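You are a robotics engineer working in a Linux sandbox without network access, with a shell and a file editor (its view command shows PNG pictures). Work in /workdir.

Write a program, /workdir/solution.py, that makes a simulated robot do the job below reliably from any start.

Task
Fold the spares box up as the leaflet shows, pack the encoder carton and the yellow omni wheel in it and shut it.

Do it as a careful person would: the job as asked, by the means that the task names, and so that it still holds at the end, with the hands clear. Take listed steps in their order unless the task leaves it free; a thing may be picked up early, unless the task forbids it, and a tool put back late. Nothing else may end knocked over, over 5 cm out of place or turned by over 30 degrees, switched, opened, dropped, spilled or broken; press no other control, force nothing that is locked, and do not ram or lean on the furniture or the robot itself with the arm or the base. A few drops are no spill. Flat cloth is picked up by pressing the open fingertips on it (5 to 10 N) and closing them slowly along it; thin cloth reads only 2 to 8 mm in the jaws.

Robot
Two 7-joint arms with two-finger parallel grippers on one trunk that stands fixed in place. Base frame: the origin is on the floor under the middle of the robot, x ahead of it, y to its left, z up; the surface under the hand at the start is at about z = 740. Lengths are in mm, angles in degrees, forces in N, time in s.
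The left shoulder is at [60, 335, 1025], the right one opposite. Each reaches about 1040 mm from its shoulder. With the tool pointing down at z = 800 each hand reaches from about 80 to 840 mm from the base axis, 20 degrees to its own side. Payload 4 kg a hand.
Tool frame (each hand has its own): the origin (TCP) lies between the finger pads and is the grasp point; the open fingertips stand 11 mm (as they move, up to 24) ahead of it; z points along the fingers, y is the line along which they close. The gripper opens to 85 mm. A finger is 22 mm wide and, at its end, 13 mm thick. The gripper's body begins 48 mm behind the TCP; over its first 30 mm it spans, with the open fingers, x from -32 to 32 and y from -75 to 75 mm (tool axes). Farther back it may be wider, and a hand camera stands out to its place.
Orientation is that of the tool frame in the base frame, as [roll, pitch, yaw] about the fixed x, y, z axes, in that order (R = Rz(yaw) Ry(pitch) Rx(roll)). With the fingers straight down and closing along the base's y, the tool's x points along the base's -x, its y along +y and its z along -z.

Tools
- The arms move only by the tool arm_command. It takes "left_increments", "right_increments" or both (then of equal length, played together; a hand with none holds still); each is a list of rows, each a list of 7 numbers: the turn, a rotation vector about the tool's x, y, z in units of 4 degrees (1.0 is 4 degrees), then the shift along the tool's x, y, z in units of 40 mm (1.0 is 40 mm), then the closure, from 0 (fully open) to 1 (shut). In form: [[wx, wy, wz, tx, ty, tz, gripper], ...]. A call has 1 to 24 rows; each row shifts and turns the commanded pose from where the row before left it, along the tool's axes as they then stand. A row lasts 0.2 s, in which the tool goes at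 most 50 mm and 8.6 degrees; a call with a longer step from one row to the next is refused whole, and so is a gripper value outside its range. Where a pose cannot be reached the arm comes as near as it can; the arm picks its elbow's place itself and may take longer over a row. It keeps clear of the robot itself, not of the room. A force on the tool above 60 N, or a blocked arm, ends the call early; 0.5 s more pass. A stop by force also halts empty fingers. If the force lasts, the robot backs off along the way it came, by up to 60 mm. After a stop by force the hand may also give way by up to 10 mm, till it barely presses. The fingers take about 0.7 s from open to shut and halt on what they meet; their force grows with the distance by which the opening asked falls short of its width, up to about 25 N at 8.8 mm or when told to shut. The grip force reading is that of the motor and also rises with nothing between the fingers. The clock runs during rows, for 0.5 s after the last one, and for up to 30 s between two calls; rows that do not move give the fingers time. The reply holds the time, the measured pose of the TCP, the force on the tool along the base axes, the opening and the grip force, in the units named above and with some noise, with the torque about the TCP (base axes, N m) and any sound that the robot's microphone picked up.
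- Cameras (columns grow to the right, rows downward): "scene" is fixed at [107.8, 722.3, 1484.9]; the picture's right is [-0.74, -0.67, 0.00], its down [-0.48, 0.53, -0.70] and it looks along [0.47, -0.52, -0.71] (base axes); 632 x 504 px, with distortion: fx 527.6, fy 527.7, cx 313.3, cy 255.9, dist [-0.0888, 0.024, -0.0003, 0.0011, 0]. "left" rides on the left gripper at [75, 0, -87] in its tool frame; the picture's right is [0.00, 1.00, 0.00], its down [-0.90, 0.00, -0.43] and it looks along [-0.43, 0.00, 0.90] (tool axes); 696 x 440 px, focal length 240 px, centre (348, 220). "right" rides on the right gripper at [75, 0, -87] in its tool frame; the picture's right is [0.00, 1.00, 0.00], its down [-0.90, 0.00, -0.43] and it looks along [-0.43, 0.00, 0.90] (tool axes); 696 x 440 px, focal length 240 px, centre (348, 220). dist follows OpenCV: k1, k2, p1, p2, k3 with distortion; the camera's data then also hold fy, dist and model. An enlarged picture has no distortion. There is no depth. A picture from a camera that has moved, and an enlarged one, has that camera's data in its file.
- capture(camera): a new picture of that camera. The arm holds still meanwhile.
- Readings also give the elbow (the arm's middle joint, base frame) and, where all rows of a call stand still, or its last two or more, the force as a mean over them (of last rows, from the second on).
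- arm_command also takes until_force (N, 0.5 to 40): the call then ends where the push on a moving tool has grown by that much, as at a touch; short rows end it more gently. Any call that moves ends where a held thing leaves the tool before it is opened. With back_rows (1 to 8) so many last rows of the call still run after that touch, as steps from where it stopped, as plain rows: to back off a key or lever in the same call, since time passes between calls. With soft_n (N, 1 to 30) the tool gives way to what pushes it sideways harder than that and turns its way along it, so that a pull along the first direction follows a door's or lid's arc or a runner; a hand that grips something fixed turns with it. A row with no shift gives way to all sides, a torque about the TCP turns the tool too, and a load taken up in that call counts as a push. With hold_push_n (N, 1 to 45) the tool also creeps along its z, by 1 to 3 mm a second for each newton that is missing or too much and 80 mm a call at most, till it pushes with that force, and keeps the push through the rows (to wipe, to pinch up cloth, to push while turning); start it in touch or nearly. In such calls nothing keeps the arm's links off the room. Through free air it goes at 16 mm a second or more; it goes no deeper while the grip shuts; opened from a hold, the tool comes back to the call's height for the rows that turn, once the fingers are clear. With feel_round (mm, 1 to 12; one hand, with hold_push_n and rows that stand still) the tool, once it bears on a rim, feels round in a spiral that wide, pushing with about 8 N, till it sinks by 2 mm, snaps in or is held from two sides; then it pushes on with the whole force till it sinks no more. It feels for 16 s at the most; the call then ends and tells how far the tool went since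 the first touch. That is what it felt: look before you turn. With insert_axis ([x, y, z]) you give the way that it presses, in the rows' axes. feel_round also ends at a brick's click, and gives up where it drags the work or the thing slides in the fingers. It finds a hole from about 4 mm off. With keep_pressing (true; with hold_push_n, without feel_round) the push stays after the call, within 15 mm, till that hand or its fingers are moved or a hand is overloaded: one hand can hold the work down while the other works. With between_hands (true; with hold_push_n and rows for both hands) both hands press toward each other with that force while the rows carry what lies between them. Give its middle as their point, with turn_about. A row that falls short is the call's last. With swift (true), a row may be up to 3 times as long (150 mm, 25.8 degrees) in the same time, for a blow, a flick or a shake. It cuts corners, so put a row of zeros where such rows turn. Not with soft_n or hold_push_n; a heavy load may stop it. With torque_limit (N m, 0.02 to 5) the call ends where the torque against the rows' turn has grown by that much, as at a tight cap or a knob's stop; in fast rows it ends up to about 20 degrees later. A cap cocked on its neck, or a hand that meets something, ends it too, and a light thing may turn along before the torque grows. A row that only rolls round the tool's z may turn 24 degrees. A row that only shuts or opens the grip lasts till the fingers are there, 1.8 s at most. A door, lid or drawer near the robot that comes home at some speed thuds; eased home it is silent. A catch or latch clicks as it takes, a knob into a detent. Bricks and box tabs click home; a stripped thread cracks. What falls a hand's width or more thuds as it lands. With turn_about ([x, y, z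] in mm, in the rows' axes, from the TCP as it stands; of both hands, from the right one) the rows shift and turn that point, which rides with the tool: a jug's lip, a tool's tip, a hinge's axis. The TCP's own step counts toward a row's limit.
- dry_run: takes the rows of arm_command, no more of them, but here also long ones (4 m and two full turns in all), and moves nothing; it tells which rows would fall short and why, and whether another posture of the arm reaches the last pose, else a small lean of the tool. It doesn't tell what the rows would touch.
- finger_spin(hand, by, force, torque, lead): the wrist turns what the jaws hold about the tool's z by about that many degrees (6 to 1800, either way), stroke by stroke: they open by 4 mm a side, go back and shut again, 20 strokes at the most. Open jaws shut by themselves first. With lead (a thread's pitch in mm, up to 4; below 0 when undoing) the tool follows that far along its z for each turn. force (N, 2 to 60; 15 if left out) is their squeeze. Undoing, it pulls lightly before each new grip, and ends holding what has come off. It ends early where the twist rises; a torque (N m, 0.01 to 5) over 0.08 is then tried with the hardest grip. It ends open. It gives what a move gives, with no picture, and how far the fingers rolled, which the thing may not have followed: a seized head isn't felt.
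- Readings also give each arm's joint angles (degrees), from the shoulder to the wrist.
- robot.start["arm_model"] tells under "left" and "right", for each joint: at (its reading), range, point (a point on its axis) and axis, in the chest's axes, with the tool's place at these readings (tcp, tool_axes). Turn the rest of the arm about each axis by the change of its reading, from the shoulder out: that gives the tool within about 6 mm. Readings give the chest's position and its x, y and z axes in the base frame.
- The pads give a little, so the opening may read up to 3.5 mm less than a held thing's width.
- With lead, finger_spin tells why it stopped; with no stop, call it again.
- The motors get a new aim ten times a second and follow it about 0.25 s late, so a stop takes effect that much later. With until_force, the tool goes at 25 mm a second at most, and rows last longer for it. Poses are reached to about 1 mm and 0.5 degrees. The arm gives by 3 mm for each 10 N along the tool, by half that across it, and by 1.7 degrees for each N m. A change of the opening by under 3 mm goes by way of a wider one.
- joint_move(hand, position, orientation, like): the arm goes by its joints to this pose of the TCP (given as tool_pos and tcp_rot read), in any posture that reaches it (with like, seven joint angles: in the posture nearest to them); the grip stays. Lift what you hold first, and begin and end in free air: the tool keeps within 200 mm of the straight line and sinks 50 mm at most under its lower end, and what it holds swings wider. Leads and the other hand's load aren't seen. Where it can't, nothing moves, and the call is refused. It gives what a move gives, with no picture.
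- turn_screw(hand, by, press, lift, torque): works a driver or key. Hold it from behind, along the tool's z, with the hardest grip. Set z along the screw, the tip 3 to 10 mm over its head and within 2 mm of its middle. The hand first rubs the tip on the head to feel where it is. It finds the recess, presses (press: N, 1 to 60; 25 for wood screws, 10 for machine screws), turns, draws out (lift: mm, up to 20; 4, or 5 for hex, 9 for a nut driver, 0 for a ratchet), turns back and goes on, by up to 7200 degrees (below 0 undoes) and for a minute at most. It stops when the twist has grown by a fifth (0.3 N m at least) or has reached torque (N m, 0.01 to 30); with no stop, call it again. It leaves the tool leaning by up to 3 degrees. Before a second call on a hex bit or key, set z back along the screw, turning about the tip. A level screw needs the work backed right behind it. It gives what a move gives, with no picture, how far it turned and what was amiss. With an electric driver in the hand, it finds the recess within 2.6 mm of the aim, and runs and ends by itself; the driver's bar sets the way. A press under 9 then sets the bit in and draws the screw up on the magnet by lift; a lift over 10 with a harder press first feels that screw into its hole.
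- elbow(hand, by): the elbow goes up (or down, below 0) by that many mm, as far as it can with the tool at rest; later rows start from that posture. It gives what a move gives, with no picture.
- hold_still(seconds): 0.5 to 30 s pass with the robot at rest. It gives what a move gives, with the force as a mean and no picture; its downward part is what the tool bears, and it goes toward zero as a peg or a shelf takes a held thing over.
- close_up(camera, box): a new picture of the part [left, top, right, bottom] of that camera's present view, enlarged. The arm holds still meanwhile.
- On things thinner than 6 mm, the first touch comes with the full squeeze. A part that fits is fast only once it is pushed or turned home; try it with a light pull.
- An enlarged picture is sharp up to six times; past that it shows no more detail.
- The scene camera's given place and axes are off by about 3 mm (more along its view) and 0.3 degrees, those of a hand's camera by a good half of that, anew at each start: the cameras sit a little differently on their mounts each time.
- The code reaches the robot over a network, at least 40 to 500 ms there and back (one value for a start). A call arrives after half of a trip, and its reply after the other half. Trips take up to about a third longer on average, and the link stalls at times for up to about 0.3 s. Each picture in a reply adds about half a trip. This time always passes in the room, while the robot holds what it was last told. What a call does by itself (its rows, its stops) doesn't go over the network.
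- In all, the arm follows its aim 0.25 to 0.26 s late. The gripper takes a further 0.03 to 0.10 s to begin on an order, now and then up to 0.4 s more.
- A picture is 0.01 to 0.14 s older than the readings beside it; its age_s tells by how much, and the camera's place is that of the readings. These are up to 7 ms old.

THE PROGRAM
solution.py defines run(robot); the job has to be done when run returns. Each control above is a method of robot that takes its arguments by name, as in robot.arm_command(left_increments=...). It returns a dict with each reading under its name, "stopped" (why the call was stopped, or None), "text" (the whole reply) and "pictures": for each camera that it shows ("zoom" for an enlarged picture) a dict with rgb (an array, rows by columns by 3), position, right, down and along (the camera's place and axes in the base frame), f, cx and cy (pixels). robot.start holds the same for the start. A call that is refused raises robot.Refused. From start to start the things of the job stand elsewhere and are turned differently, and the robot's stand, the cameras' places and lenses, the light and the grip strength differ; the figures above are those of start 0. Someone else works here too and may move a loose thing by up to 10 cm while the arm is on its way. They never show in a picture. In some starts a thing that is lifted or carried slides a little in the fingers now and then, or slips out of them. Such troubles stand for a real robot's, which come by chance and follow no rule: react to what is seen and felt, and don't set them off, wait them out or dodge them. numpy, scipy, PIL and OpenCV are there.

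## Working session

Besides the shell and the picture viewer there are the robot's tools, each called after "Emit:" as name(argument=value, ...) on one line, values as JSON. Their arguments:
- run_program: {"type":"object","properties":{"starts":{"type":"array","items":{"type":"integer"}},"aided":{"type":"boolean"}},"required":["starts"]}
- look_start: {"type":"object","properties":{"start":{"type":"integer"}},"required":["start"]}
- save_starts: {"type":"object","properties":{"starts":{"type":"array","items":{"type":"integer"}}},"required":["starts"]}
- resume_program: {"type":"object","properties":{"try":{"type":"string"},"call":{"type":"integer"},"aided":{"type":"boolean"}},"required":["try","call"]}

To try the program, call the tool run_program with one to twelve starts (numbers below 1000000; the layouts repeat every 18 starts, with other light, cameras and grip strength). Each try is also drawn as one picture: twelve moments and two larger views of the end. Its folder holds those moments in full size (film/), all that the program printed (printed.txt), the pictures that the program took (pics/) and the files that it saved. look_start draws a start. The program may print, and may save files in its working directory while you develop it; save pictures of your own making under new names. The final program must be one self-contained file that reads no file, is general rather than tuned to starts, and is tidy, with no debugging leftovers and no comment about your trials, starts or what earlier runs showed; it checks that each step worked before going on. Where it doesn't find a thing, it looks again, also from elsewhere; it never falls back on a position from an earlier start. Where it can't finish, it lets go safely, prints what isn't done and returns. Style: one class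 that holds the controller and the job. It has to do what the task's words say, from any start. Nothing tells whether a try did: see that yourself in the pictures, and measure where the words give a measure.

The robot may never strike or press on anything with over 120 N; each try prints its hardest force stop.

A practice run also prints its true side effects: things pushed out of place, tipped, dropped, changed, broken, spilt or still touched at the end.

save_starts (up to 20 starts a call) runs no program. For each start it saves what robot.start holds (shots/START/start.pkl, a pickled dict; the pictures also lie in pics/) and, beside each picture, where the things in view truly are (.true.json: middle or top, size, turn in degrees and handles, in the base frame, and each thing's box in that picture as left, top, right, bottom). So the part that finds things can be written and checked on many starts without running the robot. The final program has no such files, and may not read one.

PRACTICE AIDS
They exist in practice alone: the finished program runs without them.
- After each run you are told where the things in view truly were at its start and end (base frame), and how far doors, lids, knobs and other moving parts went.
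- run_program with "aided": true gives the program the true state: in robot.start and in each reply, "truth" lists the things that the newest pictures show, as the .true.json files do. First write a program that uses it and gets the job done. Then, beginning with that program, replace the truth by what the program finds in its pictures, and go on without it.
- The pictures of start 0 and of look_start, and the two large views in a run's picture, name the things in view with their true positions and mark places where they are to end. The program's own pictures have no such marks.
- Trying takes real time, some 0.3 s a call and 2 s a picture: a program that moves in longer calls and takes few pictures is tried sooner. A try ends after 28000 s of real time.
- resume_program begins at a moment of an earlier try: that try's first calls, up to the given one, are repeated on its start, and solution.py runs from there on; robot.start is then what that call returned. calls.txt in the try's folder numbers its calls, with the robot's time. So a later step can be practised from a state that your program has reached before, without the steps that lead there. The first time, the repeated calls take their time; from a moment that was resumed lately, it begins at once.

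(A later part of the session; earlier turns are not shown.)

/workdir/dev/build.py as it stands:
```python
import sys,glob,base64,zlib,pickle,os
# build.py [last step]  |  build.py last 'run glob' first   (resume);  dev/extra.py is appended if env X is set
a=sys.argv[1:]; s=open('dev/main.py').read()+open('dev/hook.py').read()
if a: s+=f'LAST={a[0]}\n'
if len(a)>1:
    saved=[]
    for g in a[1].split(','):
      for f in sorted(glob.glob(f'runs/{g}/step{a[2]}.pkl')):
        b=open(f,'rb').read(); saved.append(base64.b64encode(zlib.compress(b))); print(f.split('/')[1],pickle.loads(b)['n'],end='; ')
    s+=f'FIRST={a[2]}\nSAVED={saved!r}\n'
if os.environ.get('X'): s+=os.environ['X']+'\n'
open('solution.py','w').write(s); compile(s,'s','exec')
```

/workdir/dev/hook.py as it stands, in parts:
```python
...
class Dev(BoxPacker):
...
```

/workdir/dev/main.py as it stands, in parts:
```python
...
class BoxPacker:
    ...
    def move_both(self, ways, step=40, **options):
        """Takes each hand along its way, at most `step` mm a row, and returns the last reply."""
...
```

```bash
cd /workdir; python3 dev/sum.py 048; for s in 3 9; do echo "#### $s"; sed -n '/== step 3/,$p' runs/048_start$s/log.txt | cut -c1-190 | head -70; done
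```

```text
## 048_start0 Stopped: it does not stay as it should. Not done: locking the front wa
    cal [488.  54.8 450.4] 188s S-=90/89 S+=87/86 E+-=72/72 
    RETRY fold_ear (1, -1) 1
    E+-=76/76 E--=70/70 
    RETRY fold_ear (-1, -1) 1
    E--=73/74 
    RETRY fold_ear (-1, -1) 2
    E--=76/77 E++=87/85 E-+=87/85 front=-2/-1 top=21/42 inner=26 
    RETRY crease_front () 1
    front=-0/-1 top=24/46 inner=29 
    RETRY crease_front () 2
    front=-2/-1 top=36/52 inner=24
## 048_start3 Stopped: it does not stay as it should. Not done: locking the front wa
    cal [438.6 88.7 269.3] 54s S-=91/90 S-=81/90 S+=86/86 E+-=82/83 E--=71/72 
    RETRY fold_ear (-1, -1) 1
    E--=89/92 E++=88/85 E-+=89/86 front=40/44 top=28/33 inner=22/12 front=38/52 top=70/34 inner=53/68 
    RETRY lock_front () 1
    front=41/52 top=70/34 inner=49/71 
    RETRY lock_front () 2
    front=43/52 top=71/34 inner=45/71 
    RETRY lock_front () 3
    front=43/52 top=73/34 inner=42/72
## 048_start9 Stopped: it does not stay as it should. Not done: locking the front wa
    cal [470.3 -18.9 90. ] 92s S-=92/91 S+=87/85 E+-=74/74 
    RETRY fold_ear (1, -1) 1
    E+-=71/72 
    RETRY fold_ear (1, -1) 2
    E+-=91/93 E--=84/86 S+=84/77 E++=84/84 E-+=86/84 front=38/40 top=22/39 inner=28/10 front=36/51 top=75/39 inner=53/65 
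    RETRY lock_front () 1
    front=41/52 top=73/39 inner=48/70 
    RETRY lock_front () 2
    front=45/52 top=73/39 inner=41/70 
    RETRY lock_front () 3
    front=46/52 top=73/39 inner=38/71
## 048_start15 Stopped: it does not stay as it should. Not done: folding the ears in,
    cal [470.2 -44.9 267.3] 55s S-=91/90 S-=80/90 S+=87/86 E+-=84/86 E--=71/72 
    RETRY fold_ear (-1, -1) 1
    E--=73/74 
    RETRY fold_ear (-1, -1) 2
    E--=75/76
#### 3
== step 3 fold_front from call 95
102 241s look 0.02 [445.  92. 270.] err [ 0. -1.  0.]
106 252s look 0.03 [444.4  88.7 270.3] err [-1.6 -2.3 -0.7]
   109 crease_front F [-0. -4.  3.] w 30.5 tip [ -0.3 -75.   53.9] box [ 1.6 -2.3] front=15 top=54 inner=28 E+-=83 E--=92
   111 crease_front F [1. 1. 5.] w 0.0 tip [ -0.1 -22.9  56.8] box [ 1.6 -2.3] front=87 top=62 inner=25 E+-=97 E--=92
   113 crease_front F [-1.  0.  1.] w 0.0 tip [  -1.2 -148.4   99.9] box [ 1.6 -2.3] front=44 top=33 inner=12 E+-=85 E--=92
115 270s look 0.03 [445.1  90.3 270.7] err [-0.9 -1.7 -0.3] front=40/44 top=28/33 inner=22/12
   117 close_front F [-0. -1. -0.] w 35.9 tip [  1.7 -90.2  64. ] box [ 0.9 -1.7] front=52 top=35 inner=12 E+-=85 E--=92
   119 close_front F [ 1. -1.  1.] w 35.9 tip [  2.2 -36.1  62.7] box [ 0.9 -1.7] front=90 top=45 inner=15 E+-=95 E--=92
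   121 close_front F [-1.  0.  9.] w 37.1 tip [  1.9 -23.6  41.6] box [ 0.9 -1.7] front=91 top=48 inner=63 E+-=95 E--=96
   123 close_front F [-3. -2. 14.] w 38.9 tip [  2.2 -24.1  25.3] box [ 0.9 -1.7] front=90 top=48 inner=98 E+-=91 E--=92
   125 close_front F [-3. -4. 16.] w 41.2 tip [  2.4 -23.8  10.2] box [ 0.9 -1.7] front=90 top=59 inner=111 E+-=90 E--=90
   127 close_front F [0. 3. 4.] w 14.3 tip [  2.2 -46.6  11. ] box [ 0.9 -2.7] front=90 top=55 inner=117 E+-=90 E--=90
   129 close_front F [-0. -3.  2.] w 9.2 tip [  1.8 -51.6  10. ] box [ 0.9 -2.7] front=91 top=58 inner=121 E+-=90 E--=90
   131 close_front F [-1. -1.  0.] w 29.9 tip [  2.  -38.5  68. ] box [ 0.9 -2.7] front=52 top=34 inner=68 E+-=85 E--=90
139 300s look 0.03 [445.8  92.6 271.2] err [-1.2 -1.4  0.2] front=38/52 top=70/34 inner=53/68
RETRY lock_front () 1
   141 close_front F [ 1. -0.  1.] w 31.8 tip [ -1.5 -91.6  61.7] box [ 1.2 -1.3] front=52 top=34 inner=68 E+-=85 E--=90
   143 close_front F [-1. -2.  1.] w 32.5 tip [ -1.8 -37.1  62.1] box [ 1.2 -1.3] front=86 top=33 inner=68 E+-=89 E--=90
   145 close_front F [-0. -2.  1.] w 32.5 tip [ -1.  -26.8  39.6] box [ 1.2 -1.3] front=90 top=39 inner=79 E+-=91 E--=90
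   147 close_front F [ 1. -0.  2.] w 36.8 tip [ -0.8 -22.8  21.6] box [ 1.2 -1.3] front=89 top=44 inner=93 E+-=90 E--=90
   149 close_front F [-0. -2.  1.] w 36.8 tip [ -2.  -22.4   4. ] box [ 1.2 -1.3] front=89 top=40 inner=98 E+-=91 E--=90
   151 close_front F [-0.  1. -4.] w 14.3 tip [ -1.2 -45.5  10.1] box [ 1.2 -1.3] front=90 top=51 inner=121 E+-=90 E--=90
   153 close_front F [ 1. -5. -0.] w 9.1 tip [ -1.  -50.6  10. ] box [ 1.2 -1.3] front=91 top=58 inner=122 E+-=90 E--=90
   155 close_front F [ 0.  0. -0.] w 30.0 tip [ -2.8 -36.3  68.2] box [ 1.2 -1.3] front=52 top=34 inner=71 E+-=85 E--=90
163 330s look 0.03 [446.   93.  271.4] err [-1.  -1.   0.4] front=41/52 top=70/34 inner=49/71
RETRY lock_front () 2
   165 close_front F [ 0.  0. -1.] w 28.0 tip [  1.6 -96.3  59.2] box [ 1.  -1.9] front=52 top=34 inner=71 E+-=85 E--=90
   167 close_front F [ 0. -2.  0.] w 28.0 tip [  2.  -42.3  59.1] box [ 1.  -1.9] front=84 top=33 inner=70 E+-=89 E--=90
   169 close_front F [-1. -1.  2.] w 28.5 tip [  1.8 -32.8  39.2] box [ 1.  -1.9] front=88 top=40 inner=85 E+-=89 E--=90
   171 close_front F [-0.  0.  2.] w 36.7 tip [  2.3 -24.5  20.8] box [ 1.  -1.9] front=88 top=42 inner=97 E+-=89 E--=90
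   173 close_front F [0. 0. 1.] w 36.7 tip [  2.6 -24.3   4.6] box [ 1.  -1.9] front=88 top=42 inner=98 E+-=89 E--=90
   175 close_front F [ 1.  3. -6.] w 13.6 tip [  3.2 -46.8  10.2] box [ 1.1 -2.9] front=90 top=52 inner=120 E+-=90 E--=90
   179 close_front F [ 2. -3.  0.] w 8.9 tip [ -0.8 -51.4   9.4] box [ 1.  -1.9] front=91 top=58 inner=121 E+-=90 E--=90
   181 close_front F [-1.  1. -0.] w 29.9 tip [ -1.  -37.5  69.6] box [ 1.  -1.9] front=52 top=34 inner=71 E+-=85 E--=90
189 362s look 0.02 [446.3  93.6 272.1] err [-0.7 -1.4  0.1] front=43/52 top=71/34 inner=45/71
RETRY lock_front () 3
   191 close_front F [-0.  1.  0.] w 24.2 tip [ -1.6 -98.   55.8] box [ 0.7 -1.3] front=52 top=34 inner=71 E+-=85 E--=90
   193 close_front F [ 1. -2. -0.] w 24.7 tip [ -0.3 -44.4  55.6] box [ 0.7 -1.3] front=84 top=33 inner=71 E+-=89 E--=90
   195 close_front F [-1. -1.  2.] w 24.7 tip [ -0.9 -37.3  39.3] box [ 0.7 -1.3] front=87 top=41 inner=89 E+-=89 E--=90
   197 close_front F [ 0. -1.  1.] w 36.1 tip [ -0.3 -24.8  21.8] box [ 0.7 -1.3] front=88 top=44 inner=95 E+-=89 E--=90
   199 close_front F [ 1. -0.  1.] w 36.1 tip [ -0.7 -24.5   5.2] box [ 0.7 -1.3] front=87 top=43 inner=98 E+-=89 E--=90
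   201 close_front F [ 1.  1. -3.] w 19.0 tip [ -0.6 -41.   12.9] box [ 0.7 -1.3] front=90 top=51 inner=119 E+-=90 E--=90
   205 close_front F [-0. -3.  2.] w 9.3 tip [ -0.5 -50.6  10.8] box [ 0.7 -1.3] front=91 top=58 inner=121 E+-=90 E--=90
   207 close_front F [ 0. -0.  0.] w 30.0 tip [  0.1 -35.9  71. ] box [ 0.7 -1.3] front=52 top=34 inner=72 E+-=85 E--=90
215 392s look 0.02 [446.6  93.6 272. ] err [-0.4 -1.4 -0. ] front=43/52 top=73/34 inner=42/72
cpu 54.044282894
#### 9
== step 3 fold_front from call 121
128 289s look 0.03 [480.1 -22.5  88.7] err [ 1.1 -0.5 -0.3]
132 299s look 0.04 [479.3 -20.7  88.8] err [-0.7  1.3  0.8]
   135 crease_front F [-0. -3.  2.] w 30.4 tip [  2.4 -75.7  55.4] box [ 0.8 -1.3] front=10 top=61 inner=23 E+-=93 E--=86
   137 crease_front F [ 0. -0.  3.] w 0.0 tip [  2.1 -26.8  56.8] box [ 0.8 -1.3] front=79 top=74 inner=18 E+-=93 E--=89
   139 crease_front F [ 0.  0. -0.] w 0.0 tip [   2.1 -151.5  101.8] box [ 0.8 -1.3] front=40 top=39 inner=10 E+-=93 E--=86
141 316s look 0.03 [480.6 -20.   88.2] err [0.6 2.  0.2] front=38/40 top=22/39 inner=28/10
   143 close_front F [-0. -1. -0.] w 36.5 tip [ -1.3 -89.5  63. ] box [-0.6 -2. ] front=50 top=44 inner=10 E+-=93 E--=87
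   145 close_front F [ 0. -1.  1.] w 36.5 tip [  0.5 -34.8  62.4] box [-0.6 -2. ] front=90 top=52 inner=11 E+-=93 E--=90
   147 close_front F [-2. -2.  7.] w 37.4 tip [  0.1 -23.6  40.8] box [-0.6 -2. ] front=91 top=63 inner=47 E+-=95 E--=91
   149 close_front F [-2. -4. 13.] w 39.8 tip [  0.3 -22.8  25.6] box [-0.6 -2. ] front=91 top=61 inner=81 E+-=93 E--=93
   151 close_front F [-2. -6. 14.] w 41.1 tip [  0.8 -23.7  10. ] box [-0.6 -2. ] front=90 top=64 inner=100 E+-=90 E--=90
   153 close_front F [ 2. -1. -0.] w 15.0 tip [ -0.5 -45.8   8.4] box [-0.5 -3. ] front=90 top=59 inner=113 E+-=90 E--=90
   155 close_front F [ 1. -5.  0.] w 9.4 tip [ -0.5 -51.2   8.1] box [-0.5 -3. ] front=90 top=61 inner=119 E+-=90 E--=90
   157 close_front F [-0.  1.  1.] w 30.4 tip [ -0.  -35.4  67.5] box [-0.5 -3. ] front=52 top=39 inner=65 E+-=89 E--=87
165 346s look 0.03 [481.1 -21.7  87.9] err [ 1.1  1.3 -0.1] front=36/51 top=75/39 inner=53/65
RETRY lock_front () 1
   167 close_front F [-0.  1. -0.] w 31.6 tip [  1.9 -93.3  62.4] box [-1.1 -1.3] front=51 top=39 inner=65 E+-=91 E--=86
   169 close_front F [ 2. -2.  1.] w 32.0 tip [  0.1 -38.   61. ] box [-1.1 -1.3] front=86 top=39 inner=65 E+-=91 E--=89
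   171 close_front F [-1. -2.  1.] w 32.5 tip [ -0.1 -28.2  39.3] box [-1.1 -1.3] front=89 top=46 inner=75 E+-=91 E--=90
   173 close_front F [ 1. -1.  1.] w 36.7 tip [  0.1 -23.9  21.1] box [-1.1 -1.3] front=88 top=52 inner=86 E+-=90 E--=90
   175 close_front F [-0. -0.  0.] w 38.3 tip [ -0.2 -23.2   3.6] box [-1.1 -1.3] front=87 top=41 inner=97 E+-=89 E--=89
   177 close_front F [-2.  1. -3.] w 15.4 tip [ -1.5 -46.8   9.7] box [-1.9 -4.4] front=90 top=50 inner=122 E+-=90 E--=90
   179 close_front F [-0. -3. -4.] w 9.6 tip [ -1.1 -52.6   7.2] box [-1.9 -4.4] front=91 top=58 inner=121 E+-=90 E--=90
   181 close_front F [-0.  0. -0.] w 30.3 tip [ -1.7 -38.7  70.4] box [-1.9 -4.4] front=52 top=39 inner=70 E+-=89 E--=86
189 376s look 0.04 [480.3 -24.3  87.2] err [1.3 1.7 0.2] front=41/52 top=73/39 inner=48/70
RETRY lock_front () 2
   191 close_front F [1. 1. 0.] w 28.5 tip [ -0.2 -94.6  58.5] box [-1.2 -1.8] front=52 top=39 inner=70 E+-=90 E--=86
   193 close_front F [ 1. -2. -0.] w 28.5 tip [  0.6 -40.5  57.6] box [-1.2 -1.8] front=86 top=39 inner=70 E+-=90 E--=89
   195 close_front F [-1. -2.  1.] w 30.5 tip [ -0.9 -30.   38.6] box [-1.2 -1.8] front=88 top=43 inner=80 E+-=92 E--=90
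   197 close_front F [ 0. -2.  2.] w 36.4 tip [  0.1 -23.4  20.2] box [-1.2 -1.8] front=89 top=50 inner=89 E+-=90 E--=90
   199 close_front F [-0. -3.  2.] w 36.9 tip [ -0.4 -22.6   3.6] box [-1.3 -0.8] front=89 top=48 inner=91 E+-=91 E--=90
   201 close_front F [ 0.  0. -4.] w 14.4 tip [ -0.5 -45.   10.2] box [-1.3 -0.8] front=90 top=54 inner=118 E+-=90 E--=90
   203 close_front F [-2. -3.  0.] w 9.4 tip [ -0.4 -49.5  10. ] box [-1.3 -0.8] front=91 top=59 inner=120 E+-=90 E--=90
   205 close_front F [ 0. -1. -0.] w 30.3 tip [  0.3 -34.7  70.7] box [-1.3 -0.8] front=52 top=39 inner=70 E+-=88 E--=86
213 405s look 0.04 [480.7 -23.8  87. ] err [ 1.7  1.2 -0. ] front=45/52 top=73/39 inner=41/70
RETRY lock_front () 3
   215 close_front F [ 1. -1.  0.] w 23.8 tip [  0.7 -96.3  55.1] box [-1.7 -1.3] front=52 top=39 inner=70 E+-=90 E--=87
   217 close_front F [ 1. -1. -1.] w 24.3 tip [  2.1 -41.8  55. ] box [-1.7 -1.3] front=88 top=39 inner=70 E+-=90 E--=90
   219 close_front F [-1. -2.  2.] w 24.8 tip [  0.5 -35.1  38.8] box [-0.7 -1.2] front=90 top=46 inner=82 E+-=91 E--=90
   221 close_front F [ 1. -1.  2.] w 36.4 tip [  1.2 -23.4  21.2] box [-0.7 -1.2] front=89 top=49 inner=88 E+-=90 E--=90
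   223 close_front F [ 1. -1.  2.] w 36.4 tip [  0.9 -23.3   5.9] box [-0.7 -1.2] front=89 top=48 inner=92 E+-=90 E--=90
   225 close_front F [-1. -1. -2.] w 13.9 tip [  0.9 -45.6  10.2] box [-0.7 -1.2] front=90 top=54 inner=118 E+-=90 E--=90
   227 close_front F [-2. -4.  0.] w 8.9 tip [  0.8 -50.2  10.1] box [-0.7 -1.2] front=91 top=59 inner=121 E+-=90 E--=90
   229 close_front F [-1.  0.  0.] w 30.4 tip [  1.4 -36.   71.5] box [-0.7 -1.2] front=52 top=39 inner=71 E+-=88 E--=86
237 434s look 0.03 [480.6 -24.   86.8] err [ 0.6  1.  -0.2] front=46/52 top=73/39 inner=38/71
cpu 58.507968252
```

```bash
cd /workdir && sed -n '/== step 3/,$p' runs/048_start0/log.txt | cut -c1-190 | head -40; grep -h "click" runs/045_start*/log.txt | cut -c1-150; grep -n "lock_front" runs/045_start{0,3,7,15}/forces.txt | cut -c1-120 | head -70
```

```text
== step 3 fold_front from call 179
187 423s look 0.03 [493.5  50.5 449.3] err [-0.5  0.5  0.3]
191 434s look 0.04 [493.8  52.2 449.8] err [-0.2  1.2  0.8]
   194 crease_front F [ 1. -2.  0.] w 30.4 tip [  1.8 -75.6  52.6] box [ 0.2 -1.2] front=-0 top=70 inner=23 E+-=76 E--=77
   196 crease_front F [-0.  0. -0.] w 0.0 tip [  1.4 -25.5  54.2] box [ 0.2 -1.2] front=-1 top=42 inner=8 E+-=76 E--=77
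   198 crease_front F [ 0. -1.  0.] w 0.0 tip [   1.1 -150.7   98.3] box [ 0.2 -1.2] front=-1 top=42 inner=8 E+-=76 E--=77
200 451s look 0.02 [493.8  52.  449.3] err [-0.2  1.   0.3] front=-2/-1 top=21/42 inner=26
RETRY crease_front () 1
   202 crease_front F [0. 0. 0.] w 45.1 tip [   0.  -123.5   13.8] box [ 0.2 -1. ] front=-1 top=29 inner=6 E+-=76 E--=77
   204 crease_front F [-0. -2.  0.] w 30.3 tip [ -0.  -75.   48.1] box [ 0.2 -1. ] front=-0 top=78 inner=16 E+-=76 E--=77
   206 crease_front F [ 0. -0. -0.] w 0.0 tip [  0.7 -33.5  55.8] box [ 0.2 -1. ] front=-1 top=46 inner=8 E+-=76 E--=77
   208 crease_front F [ 0. -1.  1.] w 0.0 tip [   1.1 -150.1  100.7] box [ 0.2 -2. ] front=-1 top=46 inner=8 E+-=76 E--=77
210 470s look 0.04 [494.1  51.4 449.2] err [0.1 1.4 0.2] front=-0/-1 top=24/46 inner=29
RETRY crease_front () 2
   212 crease_front F [0. 0. 2.] w 44.1 tip [   1.6 -121.    14. ] box [-0.1 -1.4] front=-1 top=32 inner=6 E+-=76 E--=77
   214 crease_front F [ 1. -1.  1.] w 30.4 tip [  0.5 -74.4  36.9] box [-0.1 -1.4] front=-0 top=80 inner=16 E+-=76 E--=77
   216 crease_front F [ 0. -0. -0.] w 0.1 tip [ -0.3 -39.6  52.4] box [-0.1 -1.4] front=-1 top=52 inner=9 E+-=76 E--=77
   218 crease_front F [0. 0. 0.] w 0.1 tip [   1.3 -148.8   99.5] box [-0.1 -1.4] front=-1 top=52 inner=9 E+-=76 E--=77
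220 488s look 0.04 [494.1  51.3 449.1] err [0.1 1.3 0.1] front=-2/-1 top=36/52 inner=24
cpu 59.345534697
   !! 134 287.4 ['heard: click, click']
   !! 135 276.9 ['heard: click, click']
   !! 167 373.7 ['heard: click, click']
runs/045_start3/forces.txt:81:104 240.6 lock_front {'l': [0.4, -1.4, -0.8]} [43.6]
runs/045_start3/forces.txt:82:106 242.9 lock_front {'l': [0.0, -2.0, 1.1]} [44.2]
runs/045_start3/forces.txt:83:108 245.0 lock_front {'l': [-0.1, -3.0, 1.1]} [44.2]
runs/045_start3/forces.txt:84:110 246.9 lock_front {'l': [-0.5, -3.3, 2.0]} [44.5]
runs/045_start3/forces.txt:85:112 248.7 lock_front {'l': [-0.3, -2.3, 8.2]} [36.5]
runs/045_start3/forces.txt:87:115 251.6 lock_front {'l': [-0.1, 1.5, 2.8]} [29.6]
runs/045_start3/forces.txt:88:117 254.3 lock_front {'l': [-1.5, -0.7, 6.9]} [8.9]
runs/045_start3/forces.txt:89:119 257.0 lock_front {'l': [-0.2, -0.5, -0.2]} [30.0]
runs/045_start3/forces.txt:91:123 263.0 lock_front {'l': [0.1, 0.0, 0.2]} [44.0]
runs/045_start3/forces.txt:92:125 265.3 lock_front {'l': [-0.4, 0.3, -0.0]} [44.0]
runs/045_start3/forces.txt:93:127 267.4 lock_front {'l': [-0.2, -0.2, -0.0]} [44.0]
runs/045_start3/forces.txt:94:129 269.3 lock_front {'l': [-0.0, -0.5, 0.6]} [44.0]
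runs/045_start3/forces.txt:95:131 271.4 lock_front {'l': [0.2, -0.2, 0.2]} [35.7]
runs/045_start3/forces.txt:96:133 274.0 lock_front {'l': [-0.1, 0.1, -0.2]} [28.8]
runs/045_start3/forces.txt:97:135 276.9 lock_front {'l': [0.0, 0.2, 0.1]} [9.1]
runs/045_start3/forces.txt:98:137 279.0 lock_front {'l': [-0.1, -0.1, 0.4]} [30.0]
runs/045_start3/forces.txt:100:141 285.0 lock_front {'l': [0.6, 0.1, 0.1]} [44.4]
runs/045_start3/forces.txt:101:143 287.4 lock_front {'l': [0.1, -0.4, -0.1]} [44.4]
runs/045_start3/forces.txt:102:145 289.5 lock_front {'l': [0.1, -0.1, 0.3]} [44.4]
runs/045_start3/forces.txt:103:147 291.4 lock_front {'l': [0.1, -0.8, 0.4]} [44.4]
runs/045_start3/forces.txt:104:149 293.3 lock_front {'l': [0.1, -0.0, -0.0]} [36.0]
runs/045_start3/forces.txt:105:151 295.2 lock_front {'l': [0.1, -0.3, -0.2]} [28.8]
runs/045_start3/forces.txt:106:153 298.0 lock_front {'l': [-0.2, 0.2, -0.2]} [9.3]
runs/045_start3/forces.txt:107:155 300.5 lock_front {'l': [0.2, 0.8, 0.8]} [29.8]
runs/045_start3/forces.txt:109:159 306.6 lock_front {'l': [0.2, -0.8, -0.5]} [44.2]
runs/045_start3/forces.txt:110:161 308.9 lock_front {'l': [-0.2, -0.9, -0.4]} [44.3]
runs/045_start3/forces.txt:111:163 311.0 lock_front {'l': [0.5, -0.7, 0.2]} [44.3]
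runs/045_start3/forces.txt:112:165 312.9 lock_front {'l': [-0.1, -0.3, 0.3]} [43.9]
runs/045_start3/forces.txt:113:167 314.8 lock_front {'l': [0.1, -0.2, -0.1]} [36.2]
runs/045_start3/forces.txt:114:169 316.7 lock_front {'l': [0.4, -0.3, -0.2]} [29.5]
runs/045_start3/forces.txt:115:171 319.4 lock_front {'l': [-0.4, -0.2, 0.0]} [9.1]
runs/045_start3/forces.txt:116:173 321.6 lock_front {'l': [0.0, 0.3, -0.8]} [30.0]
runs/045_start7/forces.txt:101:128 315.8 lock_front {'r': [-0.3, -0.9, 0.0]} [44.6]
runs/045_start7/forces.txt:102:130 318.7 lock_front {'r': [-0.5, -2.1, -0.3]} [44.7]
runs/045_start7/forces.txt:103:132 321.5 lock_front {'r': [0.0, -3.3, 1.6]} [44.7]
runs/045_start7/forces.txt:104:134 324.5 lock_front {'r': [-0.3, -4.9, 3.0]} [45.4]
runs/045_start7/forces.txt:105:136 327.1 lock_front {'r': [-0.2, -5.1, 7.8]} [37.2]
runs/045_start7/forces.txt:106:138 329.6 lock_front {'r': [0.2, -6.1, 8.6]} [30.7]
runs/045_start7/forces.txt:108:141 333.7 lock_front {'r': [0.6, 3.0, 3.4]} [23.2]
runs/045_start7/forces.txt:109:143 337.1 lock_front {'r': [-1.6, -0.9, 0.1]} [30.8]
runs/045_start7/forces.txt:111:147 344.6 lock_front {'r': [0.4, 0.5, 0.0]} [44.4]
runs/045_start7/forces.txt:112:149 347.6 lock_front {'r': [1.0, -2.0, 1.1]} [44.8]
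runs/045_start7/forces.txt:113:151 350.4 lock_front {'r': [-0.4, -1.8, 0.5]} [44.8]
runs/045_start7/forces.txt:114:153 353.1 lock_front {'r': [0.0, -1.9, 0.9]} [44.8]
runs/045_start7/forces.txt:115:155 356.3 lock_front {'r': [0.3, -0.5, 1.8]} [36.1]
runs/045_start7/forces.txt:116:157 358.8 lock_front {'r': [0.1, 0.4, 2.0]} [29.2]
runs/045_start7/forces.txt:117:159 361.8 lock_front {'r': [-0.8, -0.1, 3.6]} [9.1]
runs/045_start7/forces.txt:118:161 364.6 lock_front {'r': [0.4, -0.2, 1.1]} [30.3]
runs/045_start7/forces.txt:120:165 371.8 lock_front {'r': [-0.0, 0.1, 0.3]} [0.0]
runs/045_start7/forces.txt:121:167 373.7 lock_front {'r': [-0.7, 0.1, 1.5]} [0.0]
runs/045_start15/forces.txt:82:105 249.7 lock_front {'l': [-0.6, 0.1, 0.2]} [44.5]
runs/045_start15/forces.txt:83:107 252.4 lock_front {'l': [0.4, -1.7, 1.0]} [44.5]
runs/045_start15/forces.txt:84:109 254.8 lock_front {'l': [-0.8, -1.7, 2.6]} [44.5]
runs/045_start15/forces.txt:85:111 257.1 lock_front {'l': [-1.0, -3.3, 3.7]} [44.5]
runs/045_start15/forces.txt:86:113 259.4 lock_front {'l': [-0.4, -4.6, 7.6]} [36.9]
runs/045_start15/forces.txt:88:116 262.2 lock_front {'l': [-0.5, 1.0, 1.1]} [31.5]
runs/045_start15/forces.txt:91:120 268.1 lock_front {'l': [-0.2, -1.0, 5.0]} [9.1]
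runs/045_start15/forces.txt:92:122 271.2 lock_front {'l': [0.7, 1.2, -0.2]} [30.5]
runs/045_start15/forces.txt:94:126 277.6 lock_front {'l': [0.4, 0.1, -0.6]} [44.9]
runs/045_start15/forces.txt:95:128 280.3 lock_front {'l': [0.3, -0.2, -0.2]} [44.9]
runs/045_start15/forces.txt:96:130 282.8 lock_front {'l': [-0.1, -0.1, -0.3]} [44.9]
runs/045_start15/forces.txt:97:132 285.1 lock_front {'l': [0.2, 0.1, 0.2]} [44.9]
runs/045_start15/forces.txt:98:134 287.4 lock_front {'l': [0.4, -0.1, 0.0]} [35.4]
runs/045_start15/forces.txt:99:136 289.7 lock_front {'l': [-0.2, 0.1, 0.0]} [29.0]
runs/045_start15/forces.txt:100:138 292.7 lock_front {'l': [0.2, -0.3, 0.0]} [9.3]
runs/045_start15/forces.txt:101:140 295.2 lock_front {'l': [0.4, 0.3, -0.8]} [30.5]
runs/045_start15/forces.txt:103:144 300.3 lock_front {'l': [-0.3, 0.3, -0.1]} [0.0]
```

View /workdir/runs/048_start0/film.png

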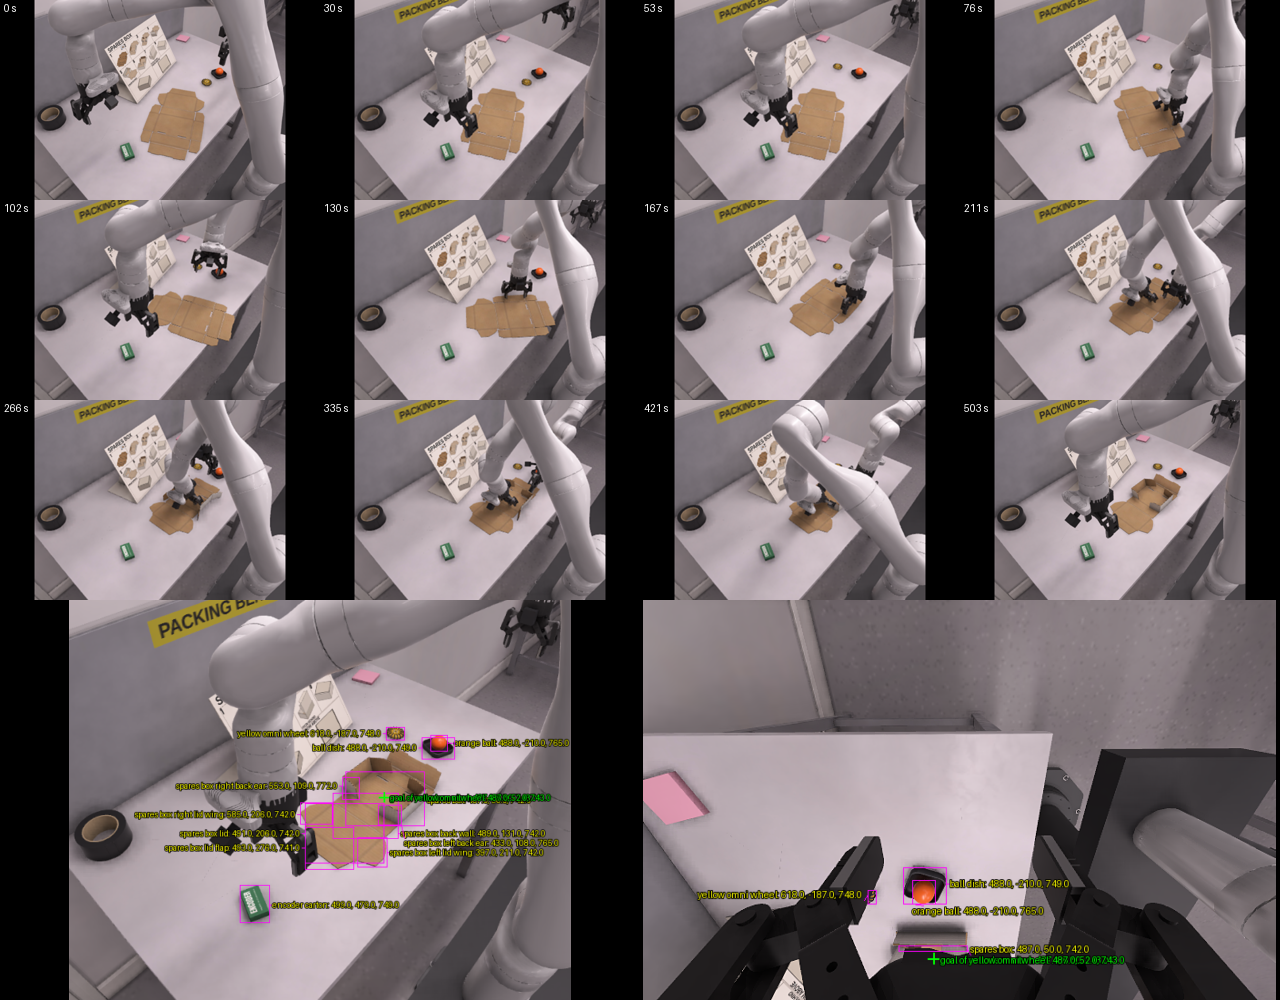

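```bash
cd /workdir && python3 dev/sum.py 046; python3 dev/sum.py 047; for s in 15 16 3; do echo "### $s"; sed -n '/== step 3/,$p' runs/047_start$s/log.txt | cut -c1-170 | head -22; done
```

```text
## 046_start0 Stopped: the inner wall meets something. Not done: locking the front w
    cal [466.8 42.9 448.7] 159s S-=89/88 S+=87/86 E+-=86/87 E--=85/87 E++=87/84 E-+=86/85 front=41/47 top=13/4 inner=9/14 
    TROUBLE 166 lock_front the inner wall meets something
    
    RETRY lock_front () 1
    front=88/48 top=102/29 inner=81/73 
    RETRY lock_front () 2
    front=91/52 top=104/30 inner=80/73 
    RETRY lock_front () 3
    front=90/51 top=101/31 inner=85/73
## 046_start3 Stopped: it does not stay as it should. Not done: locking the front wa
    cal [440.  89.2 269.2] 54s S-=90/90 S-=79/90 S+=86/86 E+-=82/84 E--=68/68 E++=87/84 E-+=88/86 front=-7/-0 top=20/39 inner=29 
    RETRY crease_front () 1
    front=-1/-0 top=24/40 inner=31 
    RETRY crease_front () 2
    front=-1/-0 top=24/42 inner=31
## 046_start9 Stopped: the inner wall meets something. Not done: locking the front w
    cal [470.3 -19.8 90. ] 91s S-=89/88 S+=87/86 E+-=66/66 E--=68/69 E++=87/85 E-+=86/84 
    RETRY square_sides () 1
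    front=40/47 top=15/6 inner=6/11 ERR@133[ 0.4  3.6 -0.3] front=44/53 top=15/6 inner=5/7 ERR@158[ 1.7  4.7 -0.3] 
    RETRY lock_front () 1
    front=21/55 top=68/49 inner=41/12 ERR@188[ 0.2  6.3 -0.7] 
    RETRY lock_front () 2
    
    TROUBLE 196 lock_front the inner wall meets something
    
    RETRY lock_front () 3
    
    TROUBLE 212 lock_front the inner wall meets something
   
## 046_start15 Stopped: the inner wall meets something. Not done: locking the front w
    cal [472.2 -24.7 267.6] 55s S-=92/91 S-=83/91 S+=87/86 E+-=85/86 E--=68/69 E++=88/86 E-+=87/85 front=43/47 top=9/4 inner=8/9 ERR@106[ 1.1 -3.2 -0. ] front=52/48 top=19/20 inner=10/11 ERR@133[ 0.4  3.8 -0.7] 
    RETRY lock_front () 1
    front=46/52 top=33/20 inner=26/33 
    RETRY lock_front () 2
    front=56/51 top=46/28 inner=36/69 
    RETRY lock_front () 3
    
    TROUBLE 192 lock_front the inner wall meets something
   
## 047_start3 The box is folded, packed and shut.
    cal [430.9 68.5 265.7] 74s
## 047_start15 The box is folded, packed and shut.
    cal [471.7 -25.6 267.5] 56s
## 047_start16 The box is folded, packed and shut.
    cal [489.5 17.4 89.6] 64s
### 15
### 16
### 3
```

```bash
cd /workdir && cat > /tmp/x.py <<'EOF'
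TRACE={'fold_ear':[('ear',1,-1),('ear',-1,-1),('side',1),('side',-1)]}; TRACE_CAMS=['own']
_mv=Dev.move
def mv(s,hand,way,step=40,**o):
    if _tb.extract_stack()[-2].name=='fold_ear' and len(way)>3 and step==25:
        for w in way: r=s.move_both({hand:[w]},step,**o) if 0 else fold_ear(s,hand,w,step)
        return r
    return s.move_both({hand:way},step,**o)
def fold_ear(s,hand,w,step): return _mv(s,hand,[w],step)
Dev.move=mv
def fe(s):
    for su in (1,-1): s.fold_ear(0,su,-1)
Dev.fold_ears=fe
EOF
X="$(cat /tmp/x.py)" python3 dev/build.py 3
```

```text
(no output)
```

Emit:
run_program(starts=[15,3], aided=true)

```text
start 15: the program ran to its end; ended at 214 s after 136 calls; force stops 0; side effects: none; picture: runs/049_start15/film.png
truly, at the start (base frame, mm): spares box middle [464.0, -99.0, 741.0], turned 180.0 degrees; encoder carton middle [416.0, 211.0, 749.0], turned 123.0 degrees; spares box inside top [464.0, -101.0, 743.0], turned 180.0 degrees; yellow omni wheel middle [292.0, -497.0, 748.0], turned 161.0 degrees; spares box left front ear middle [569.0, -17.0, 741.0], turned to -0.0 degrees (shut 90.0, open 0.0); spares box inner wall middle [464.0, 34.0, 741.0], turned to 0.0 degrees (shut 90.0, open 0.0); spares box wall top middle [464.0, 8.0, 741.0], turned to -0.0 degrees (shut 90.0, open 0.0); spares box front wall middle [464.0, -19.0, 741.0], turned to -0.0 degrees (shut 90.0, open 0.0); spares box left side middle [569.0, -99.0, 741.0], turned to -0.0 degrees (shut 90.0, open 0.0); leaflet middle [787.0, -97.0, 873.0], turned -88.0 degrees; spares box right front ear middle [359.0, -17.0, 741.0], turned to -0.0 degrees (shut 90.0, open 0.0); spares box left back ear middle [569.0, -179.0, 741.0], turned to 0.0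 degrees (shut 90.0, open 0.0); spares box right side middle [359.0, -99.0, 741.0], turned to -0.0 degrees (shut 90.0, open 0.0); spares box back wall middle [464.0, -179.0, 741.0], turned to -0.0 degrees (shut 90.0, open 0.0); orange ball middle [456.0, -405.0, 765.0], turned 106.0 degrees; spares box right back ear middle [359.0, -179.0, 741.0], turned to 0.0 degrees (shut 90.0, open 0.0)
truly, at the end (base frame, mm): spares box middle [476.0, -41.0, 742.0], turned 177.0 degrees; encoder carton middle [416.0, 211.0, 749.0], turned 123.0 degrees; spares box inside top [476.0, -43.0, 743.0], turned 177.0 degrees; yellow omni wheel middle [292.0, -497.0, 748.0], turned 161.0 degrees; orange ball middle [456.0, -405.0, 765.0], turned 106.0 degrees; ball dish middle [456.0, -405.0, 749.0], turned -77.0 degrees; spares box lid flap middle [463.0, -267.0, 742.0], turned to -0.0 degrees (shut 90.0, open 0.0); spares box lid middle [467.0, -196.0, 742.0], turned to -0.1 degrees (shut 90.0, open 0.0); spares box right lid wing middle [373.0, -193.0, 742.0], turned to 0.0 degrees (shut 90.0, open 0.0); spares box left lid wing middle [561.0, -204.0, 742.0], turned to 0.0 degrees (shut 90.0, open 0.0); spares box right back ear middle [376.0, -111.0, 764.0], turned to -30.9 degrees (shut 90.0, open 0.0); spares box back wall middle [472.0, -121.0, 742.0], turned to 0.1 degrees (shut 90.0, open 0.0); spares box left back ear middle [562.0, -125.0, 764.0], turned to -12.1 degrees (shut 90.0, open 0.0)
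truly, parts that move: spares box left front ear turns from 90 (shut) to 0 (open) degrees: -0 at the start, -27.9 to 157.5 on the way, 86.9 at the end; spares box inner wall turns from 90 (shut) to 0 (open) degrees: 0 at the start, 0 to 0 on the way, -0 at the end; spares box wall top turns from 90 (shut) to 0 (open) degrees: -0 at the start, -0 to -0 on the way, -0 at the end; spares box front wall turns from 90 (shut) to 0 (open) degrees: -0 at the start, -0 to 0.3 on the way, -0 at the end; spares box left side turns from 90 (shut) to 0 (open) degrees: -0 at the start, -0 to 146.6 on the way, 82.3 at the end; spares box right front ear turns from 90 (shut) to 0 (open) degrees: -0 at the start, -60.7 to 158.2 on the way, 87.3 at the end; spares box left back ear turns from 90 (shut) to 0 (open) degrees: 0 at the start, -27.9 to 0.1 on the way, -12.1 at the end; spares box right side turns from 90 (shut) to 0 (open) degrees: -0 at the start, -0 to 155.3 on the way, 86.8 at the end
The box is folded, packed and shut.

start 3: the program ran to its end; ended at 193 s after 137 calls; force stops 0; side effects: none; picture: runs/049_start3/film.png
truly, at the start (base frame, mm): spares box middle [471.0, 153.0, 741.0], turned -179.0 degrees; encoder carton middle [464.0, 374.0, 749.0], turned -167.0 degrees; spares box inside top [471.0, 151.0, 743.0], turned -179.0 degrees; yellow omni wheel middle [336.0, -240.0, 748.0], turned 156.0 degrees; spares box inner wall middle [468.0, 287.0, 741.0], turned to 0.0 degrees (shut 90.0, open 0.0); spares box right lid wing middle [381.0, -7.0, 741.0], turned to 0.0 degrees (shut 90.0, open 0.0); spares box wall top middle [468.0, 260.0, 741.0], turned to -0.0 degrees (shut 90.0, open 0.0); leaflet middle [714.0, 240.0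, 873.0], turned -85.0 degrees; spares box left front ear middle [574.0, 238.0, 741.0], turned to -0.0 degrees (shut 90.0, open 0.0); spares box front wall middle [469.0, 233.0, 741.0], turned to -0.0 degrees (shut 90.0, open 0.0); spares box right back ear middle [368.0, 71.0, 741.0], turned to 0.0 degrees (shut 90.0, open 0.0); spares box lid middle [475.0, -2.0, 741.0], turned to -0.0 degrees (shut 90.0, open 0.0); spares box lid flap middle [477.0, -73.0, 741.0], turned to 0.0 degrees (shut 90.0, open 0.0); spares box back wall middle [473.0, 73.0, 741.0], turned to -0.0 degrees (shut 90.0, open 0.0); spares box right side middle [366.0, 150.0, 741.0], turned to -0.0 degrees (shut 90.0, open 0.0); spares box right front ear middle [364.0, 233.0, 741.0], turned to -0.0 degrees (shut 90.0, open 0.0)
truly, at the end (base frame, mm): spares box middle [445.0, 86.0, 741.0], turned 177.0 degrees; encoder carton middle [464.0, 374.0, 749.0], turned -167.0 degrees; spares box inside top [445.0, 84.0, 743.0], turned 177.0 degrees; yellow omni wheel middle [336.0, -240.0, 748.0], turned 156.0 degrees; spares box inner wall middle [451.0, 220.0, 742.0], turned to -0.0 degrees (shut 90.0, open 0.0); spares box wall top middle [450.0, 193.0, 742.0], turned to -0.0 degrees (shut 90.0, open 0.0); spares box right front ear middle [389.0, 152.0, 769.0], turned to 69.7 degrees (shut 90.0, open 0.0); spares box front wall middle [449.0, 166.0, 742.0], turned to 0.0 degrees (shut 90.0, open 0.0); spares box left front ear middle [506.0, 145.0, 770.0], turned to 72.2 degrees (shut 90.0, open 0.0); leaflet middle [717.0, 240.0, 873.0], turned -85.0 degrees; spares box lid flap middle [434.0, -139.0, 742.0], turned to -0.0 degrees (shut 90.0, open 0.0); spares box right side middle [359.0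, 90.0, 765.0], turned to 80.4 degrees (shut 90.0, open 0.0); orange ball middle [635.0, -145.0, 765.0], turned 105.0 degrees
truly, parts that move: spares box inner wall turns from 90 (shut) to 0 (open) degrees: 0 at the start, 0 to 0 on the way, -0 at the end; spares box right lid wing turns from 90 (shut) to 0 (open) degrees: 0 at the start, 0 to 0 on the way, 0 at the end; spares box wall top turns from 90 (shut) to 0 (open) degrees: -0 at the start, -0 to -0 on the way, -0 at the end; spares box left front ear turns from 90 (shut) to 0 (open) degrees: -0 at the start, -27.9 to 153.4 on the way, 72.2 at the end; spares box front wall turns from 90 (shut) to 0 (open) degrees: -0 at the start, -0 to 0.2 on the way, 0 at the end; spares box right back ear turns from 90 (shut) to 0 (open) degrees: 0 at the start, -60.9 to 0.1 on the way, -31 at the end; spares box lid turns from 90 (shut) to 0 (open) degrees: -0 at the start, -0.2 to -0 on the way, -0.1 at the end; spares box lid flap turns from 90 (shut) to 0 (open) degrees: 0 at the start, 0 to 0 on the way, -0 at the end
The box is folded, packed and shut.
```

```bash
cd /workdir && for s in 15 3; do echo "### $s"; sed -n '/== step 2/,$p' runs/049_start$s/log.txt | sed 's/fold_ear//; s/w 0.[0-9] //' | cut -c1-130 ; done
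```

```text
### 15
== step 2 fe from call 56
   63  F [-1.  0. -1.] tip [143.3 -93.8   9.5] box [-0.5 -1.4] E+-=-12 S+=86 S-=90
   65  F [-0. -0.  0.] tip [ 54.3 -20.8  12.1] box [-0.5 -1.4] E+-=158 S+=80 S-=90
   67  F [-1. -0.  0.] tip [ 41.5 -42.4  13.1] box [-0.5 -1.4] E+-=124 E--=-31 S+=80 S-=90
   69  F [ 1. -1. -0.] tip [ 40.7 -60.4  14. ] box [-0.5 -1.4] E+-=97 E--=-31 S+=80 S-=90
   71  F [-2.  1.  3.] tip [ 47.3 -76.5  16. ] box [-0.5 -1.4] E+-=78 S+=77 S-=90
   73  F [-4. -1.  7.] tip [ 55.4 -86.8  17. ] box [-0.5 -1.4] E+-=63 S+=72 S-=90
   75  F [-3. -2.  7.] tip [ 55.8 -86.9  17. ] box [-0.5 -1.4] E+-=63 S+=72 S-=90
   77  F [ 0. -0. -0.] tip [ 45.5 -74.9  14.7] box [-0.5 -1.4] E+-=80 E--=-31 S+=82 S-=90
   79  F [ 1. -0.  0.] tip [ 41.7 -61.9  14. ] box [-0.5 -1.4] E+-=98 E--=-31 S+=83 S-=90
   81  F [-1. -1.  0.] tip [ 40.5 -54.3  13.7] box [-0.5 -1.4] E+-=107 E--=-31 S+=83 S-=90
   83  F [ 0. -0.  0.] tip [ 40.4 -54.2  14. ] box [-0.5 -1.4] E+-=107 E--=-31 S+=82 S-=90
   85  F [-0.  0.  0.] tip [ 40.7 -60.3  14.6] box [-0.5 -1.4] E+-=96 E--=-31 S+=82 S-=90
   87  F [0. 0. 1.] tip [ 42.4 -66.6  14.7] box [-0.5 -1.4] E+-=88 E--=-31 S+=82 S-=90
   89  F [-0. -0. -0.] tip [ 45.4 -75.3  13.3] box [-0.5 -1.4] E+-=87 E--=-31 S+=82 S-=90
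   91  F [-1. -0. -1.] tip [ 49.2 -81.2  12.7] box [-0.5 -1.4] E+-=87 S+=82 S-=90
   93  F [ 0.  0. -2.] tip [ 49.2 -82.3  84.6] box [-0.5 -1.4] E+-=87 S+=82 S-=90
95 168s look 0.02 [477.  -42.9 266.4] err [ 1.  -1.9 -0.6] E+-=85/87
   97  F [ 0. -1. -0.] tip [-142.8  -92.8    7.4] box [-1.1 -1.9] E+-=87 E--=-31 S+=82 S-=90
   99  F [0. 0. 0.] tip [-55.  -20.9  10.5] box [-1.1 -1.9] E+-=87 E--=158 S+=82 S-=86
   101  F [0. 0. 1.] tip [-40.5 -41.7  10.9] box [-1.1 -1.9] E+-=87 E--=125 S+=82 S-=85
   103  F [-0. -1. -1.] tip [-40.4 -59.   12.7] box [-1.1 -1.9] E+-=87 E--=100 S+=82 S-=84
   105  F [ 2. -1.  2.] tip [-45.1 -77.7  14.3] box [-1.1 -1.9] E+-=87 E--=76 S+=82 S-=80
   107  F [ 5. -3.  5.] tip [-49.9 -87.   14.1] box [-1.1 -1.9] E+-=87 E--=64 S+=82 S-=80
   109  F [ 5. -3.  5.] tip [-50.1 -87.2  14.2] box [-1.1 -1.9] E+-=87 E--=64 S+=82 S-=80
   111  F [1. 0. 0.] tip [-45.2 -74.2  12.9] box [-1.1 -1.9] E+-=87 E--=82 S+=82 S-=86
   113  F [-0. -1. -0.] tip [-40.9 -59.4  11.8] box [-1.1 -1.9] E+-=87 E--=100 S+=82 S-=87
   115  F [0. 1. 0.] tip [-39.9 -52.5  12.5] box [-1.1 -1.9] E+-=87 E--=110 S+=82 S-=87
   117  F [ 0. -0. -0.] tip [-40.2 -52.8  12.3] box [-1.1 -1.9] E+-=87 E--=110 S+=82 S-=87
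   119  F [0. 1. 0.] tip [-40.6 -60.2  12.3] box [-1.1 -1.9] E+-=87 E--=98 S+=82 S-=87
   121  F [ 0. -0.  0.] tip [-42.3 -65.6  13.4] box [-1.1 -1.9] E+-=87 E--=90 S+=82 S-=87
   123  F [0. 1. 0.] tip [-45.6 -73.8  12.8] box [-1.1 -1.9] E+-=87 E--=87 S+=82 S-=87
   125  F [-1. -1. -0.] tip [-50.2 -81.1  12.4] box [-1.1 -1.9] E+-=87 E--=87 S+=82 S-=87
   127  F [-0.  0. -0.] tip [-49.9 -80.9  85.1] box [-1.1 -1.9] E+-=87 E--=87 S+=82 S-=87
129 199s look 0.03 [477.5 -43.2 266.5] err [ 1.5 -2.2 -0.5] E--=86/87
cpu 25.374952675
### 3
== step 2 fe from call 57
   64  F [-1.  1.  0.] tip [141.5 -93.8   9.4] box [2.  0.8] E+-=-12 S+=86 S-=90
   66  F [-1. -0.  0.] tip [ 54.5 -21.9  11.1] box [ 2.  -0.2] E+-=153 S+=83 S-=90
   68  F [-0. -0.  1.] tip [ 42.  -42.7  11.8] box [ 2.  -0.2] E+-=121 E--=-31 S+=82 S-=90
   70  F [ 1. -1.  0.] tip [ 41.2 -59.9  12.7] box [ 2.  -0.2] E+-=93 E--=-31 S+=82 S-=90
   72  F [-3. -1.  5.] tip [ 46.7 -78.1  13.6] box [ 2.  -0.2] E+-=74 E--=-31 S+=80 S-=90
   74  F [-4. -3.  9.] tip [ 54.3 -86.7  15.4] box [ 2.  -0.2] E+-=62 S+=74 S-=90
   76  F [-4. -3.  9.] tip [ 54.5 -86.7  15.2] box [ 2.  -0.2] E+-=62 S+=74 S-=90
   78  F [-0. -0. -0.] tip [ 45.4 -74.5  13.3] box [ 3.  -0.2] E+-=78 E--=-31 S+=83 S-=90
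   80  F [ 1.  0. -0.] tip [ 41.  -59.9  13.9] box [ 3.  -0.2] E+-=94 E--=-31 S+=83 S-=90
   82  F [-1. -0. -1.] tip [ 39.2 -53.   12.6] box [ 3.  -0.2] E+-=105 E--=-31 S+=83 S-=90
   84  F [-0.  0. -0.] tip [ 39.7 -53.1  12.8] box [ 3.  -0.2] E+-=105 E--=-31 S+=83 S-=90
   86  F [ 1. -0.  0.] tip [ 41.3 -59.4  13.7] box [ 3.  -0.2] E+-=95 E--=-31 S+=82 S-=90
   88  F [-0. -0. -0.] tip [ 41.7 -66.5  13.6] box [ 3.  -0.2] E+-=87 E--=-31 S+=82 S-=90
   90  F [-1. -0.  2.] tip [ 45.4 -74.9  13.4] box [ 3.  -0.2] E+-=78 E--=-31 S+=82 S-=90
   92  F [-3. -1.  5.] tip [ 48.9 -80.9  14.2] box [ 3.  -0.2] E+-=70 E--=-31 S+=79 S-=90
   94  F [-0.  1. -1.] tip [ 50.1 -82.1  84.3] box [ 3.  -0.2] E+-=72 S+=79 S-=90
96 154s look 0.02 [444.2  85.1 267.2] err [-0.8 -1.9  0.2] E+-=71/72
   98  F [ 0. -0.  0.] tip [-143.4  -93.9    9.5] box [ 0.7 -1.9] E+-=72 E--=-31 S+=79 S-=90
   100  F [1. 0. 0.] tip [-54.7 -21.2  10.3] box [ 0.7 -1.9] E+-=72 E--=159 S+=79 S-=85
   102  F [ 1.  1. -0.] tip [-41.8 -42.7  10.8] box [ 0.7 -1.9] E+-=72 E--=125 S+=79 S-=84
   104  F [-1. -1. -0.] tip [-40.1 -61.5  13.1] box [ 0.7 -1.9] E+-=72 E--=96 S+=79 S-=84
   106  F [ 2. -1.  3.] tip [-45.5 -78.1  14.6] box [ 0.7 -1.9] E+-=72 E--=74 S+=79 S-=80
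   108  F [ 4. -2.  6.] tip [-50.5 -88.5  14.4] box [ 0.7 -1.9] E+-=72 E--=61 S+=79 S-=80
   110  F [ 0. -0. -0.] tip [-55.  -86.8  11.9] box [ 0.7 -1.9] E+-=72 E--=69 S+=79 S-=83
   112  F [ 1. -0.  0.] tip [-45.2 -75.3  13.6] box [ 0.7 -1.9] E+-=72 E--=83 S+=79 S-=85
   114  F [ 0. -0. -0.] tip [-40.5 -61.4  13.7] box [ 0.7 -1.9] E+-=72 E--=96 S+=79 S-=86
   116  F [-0.  0.  0.] tip [-39.7 -54.2  13.1] box [ 0.7 -1.9] E+-=72 E--=108 S+=79 S-=85
   118  F [0. 0. 0.] tip [-39.7 -54.1  13. ] box [ 0.7 -1.9] E+-=72 E--=108 S+=79 S-=85
   120  F [-0.  0. -0.] tip [-40.4 -61.1  14. ] box [ 0.7 -1.9] E+-=72 E--=96 S+=79 S-=85
   122  F [-0. -0. -0.] tip [-42.6 -67.7  13.5] box [ 0.7 -1.9] E+-=72 E--=87 S+=79 S-=85
   124  F [ 2. -0.  2.] tip [-44.3 -76.1  13.8] box [ 0.7 -1.9] E+-=72 E--=77 S+=79 S-=83
   126  F [ 2. -1.  5.] tip [-47.4 -83.5  13.9] box [ 0.7 -1.9] E+-=72 E--=68 S+=79 S-=82
   128  F [-1. -1.  1.] tip [-50.  -81.9  85.4] box [ 0.7 -1.9] E+-=72 E--=70 S+=79 S-=80
130 178s look 0.03 [445.4  85.  267.2] err [ 0.4 -2.   0.2] E--=70/70
cpu 24.240108573
```

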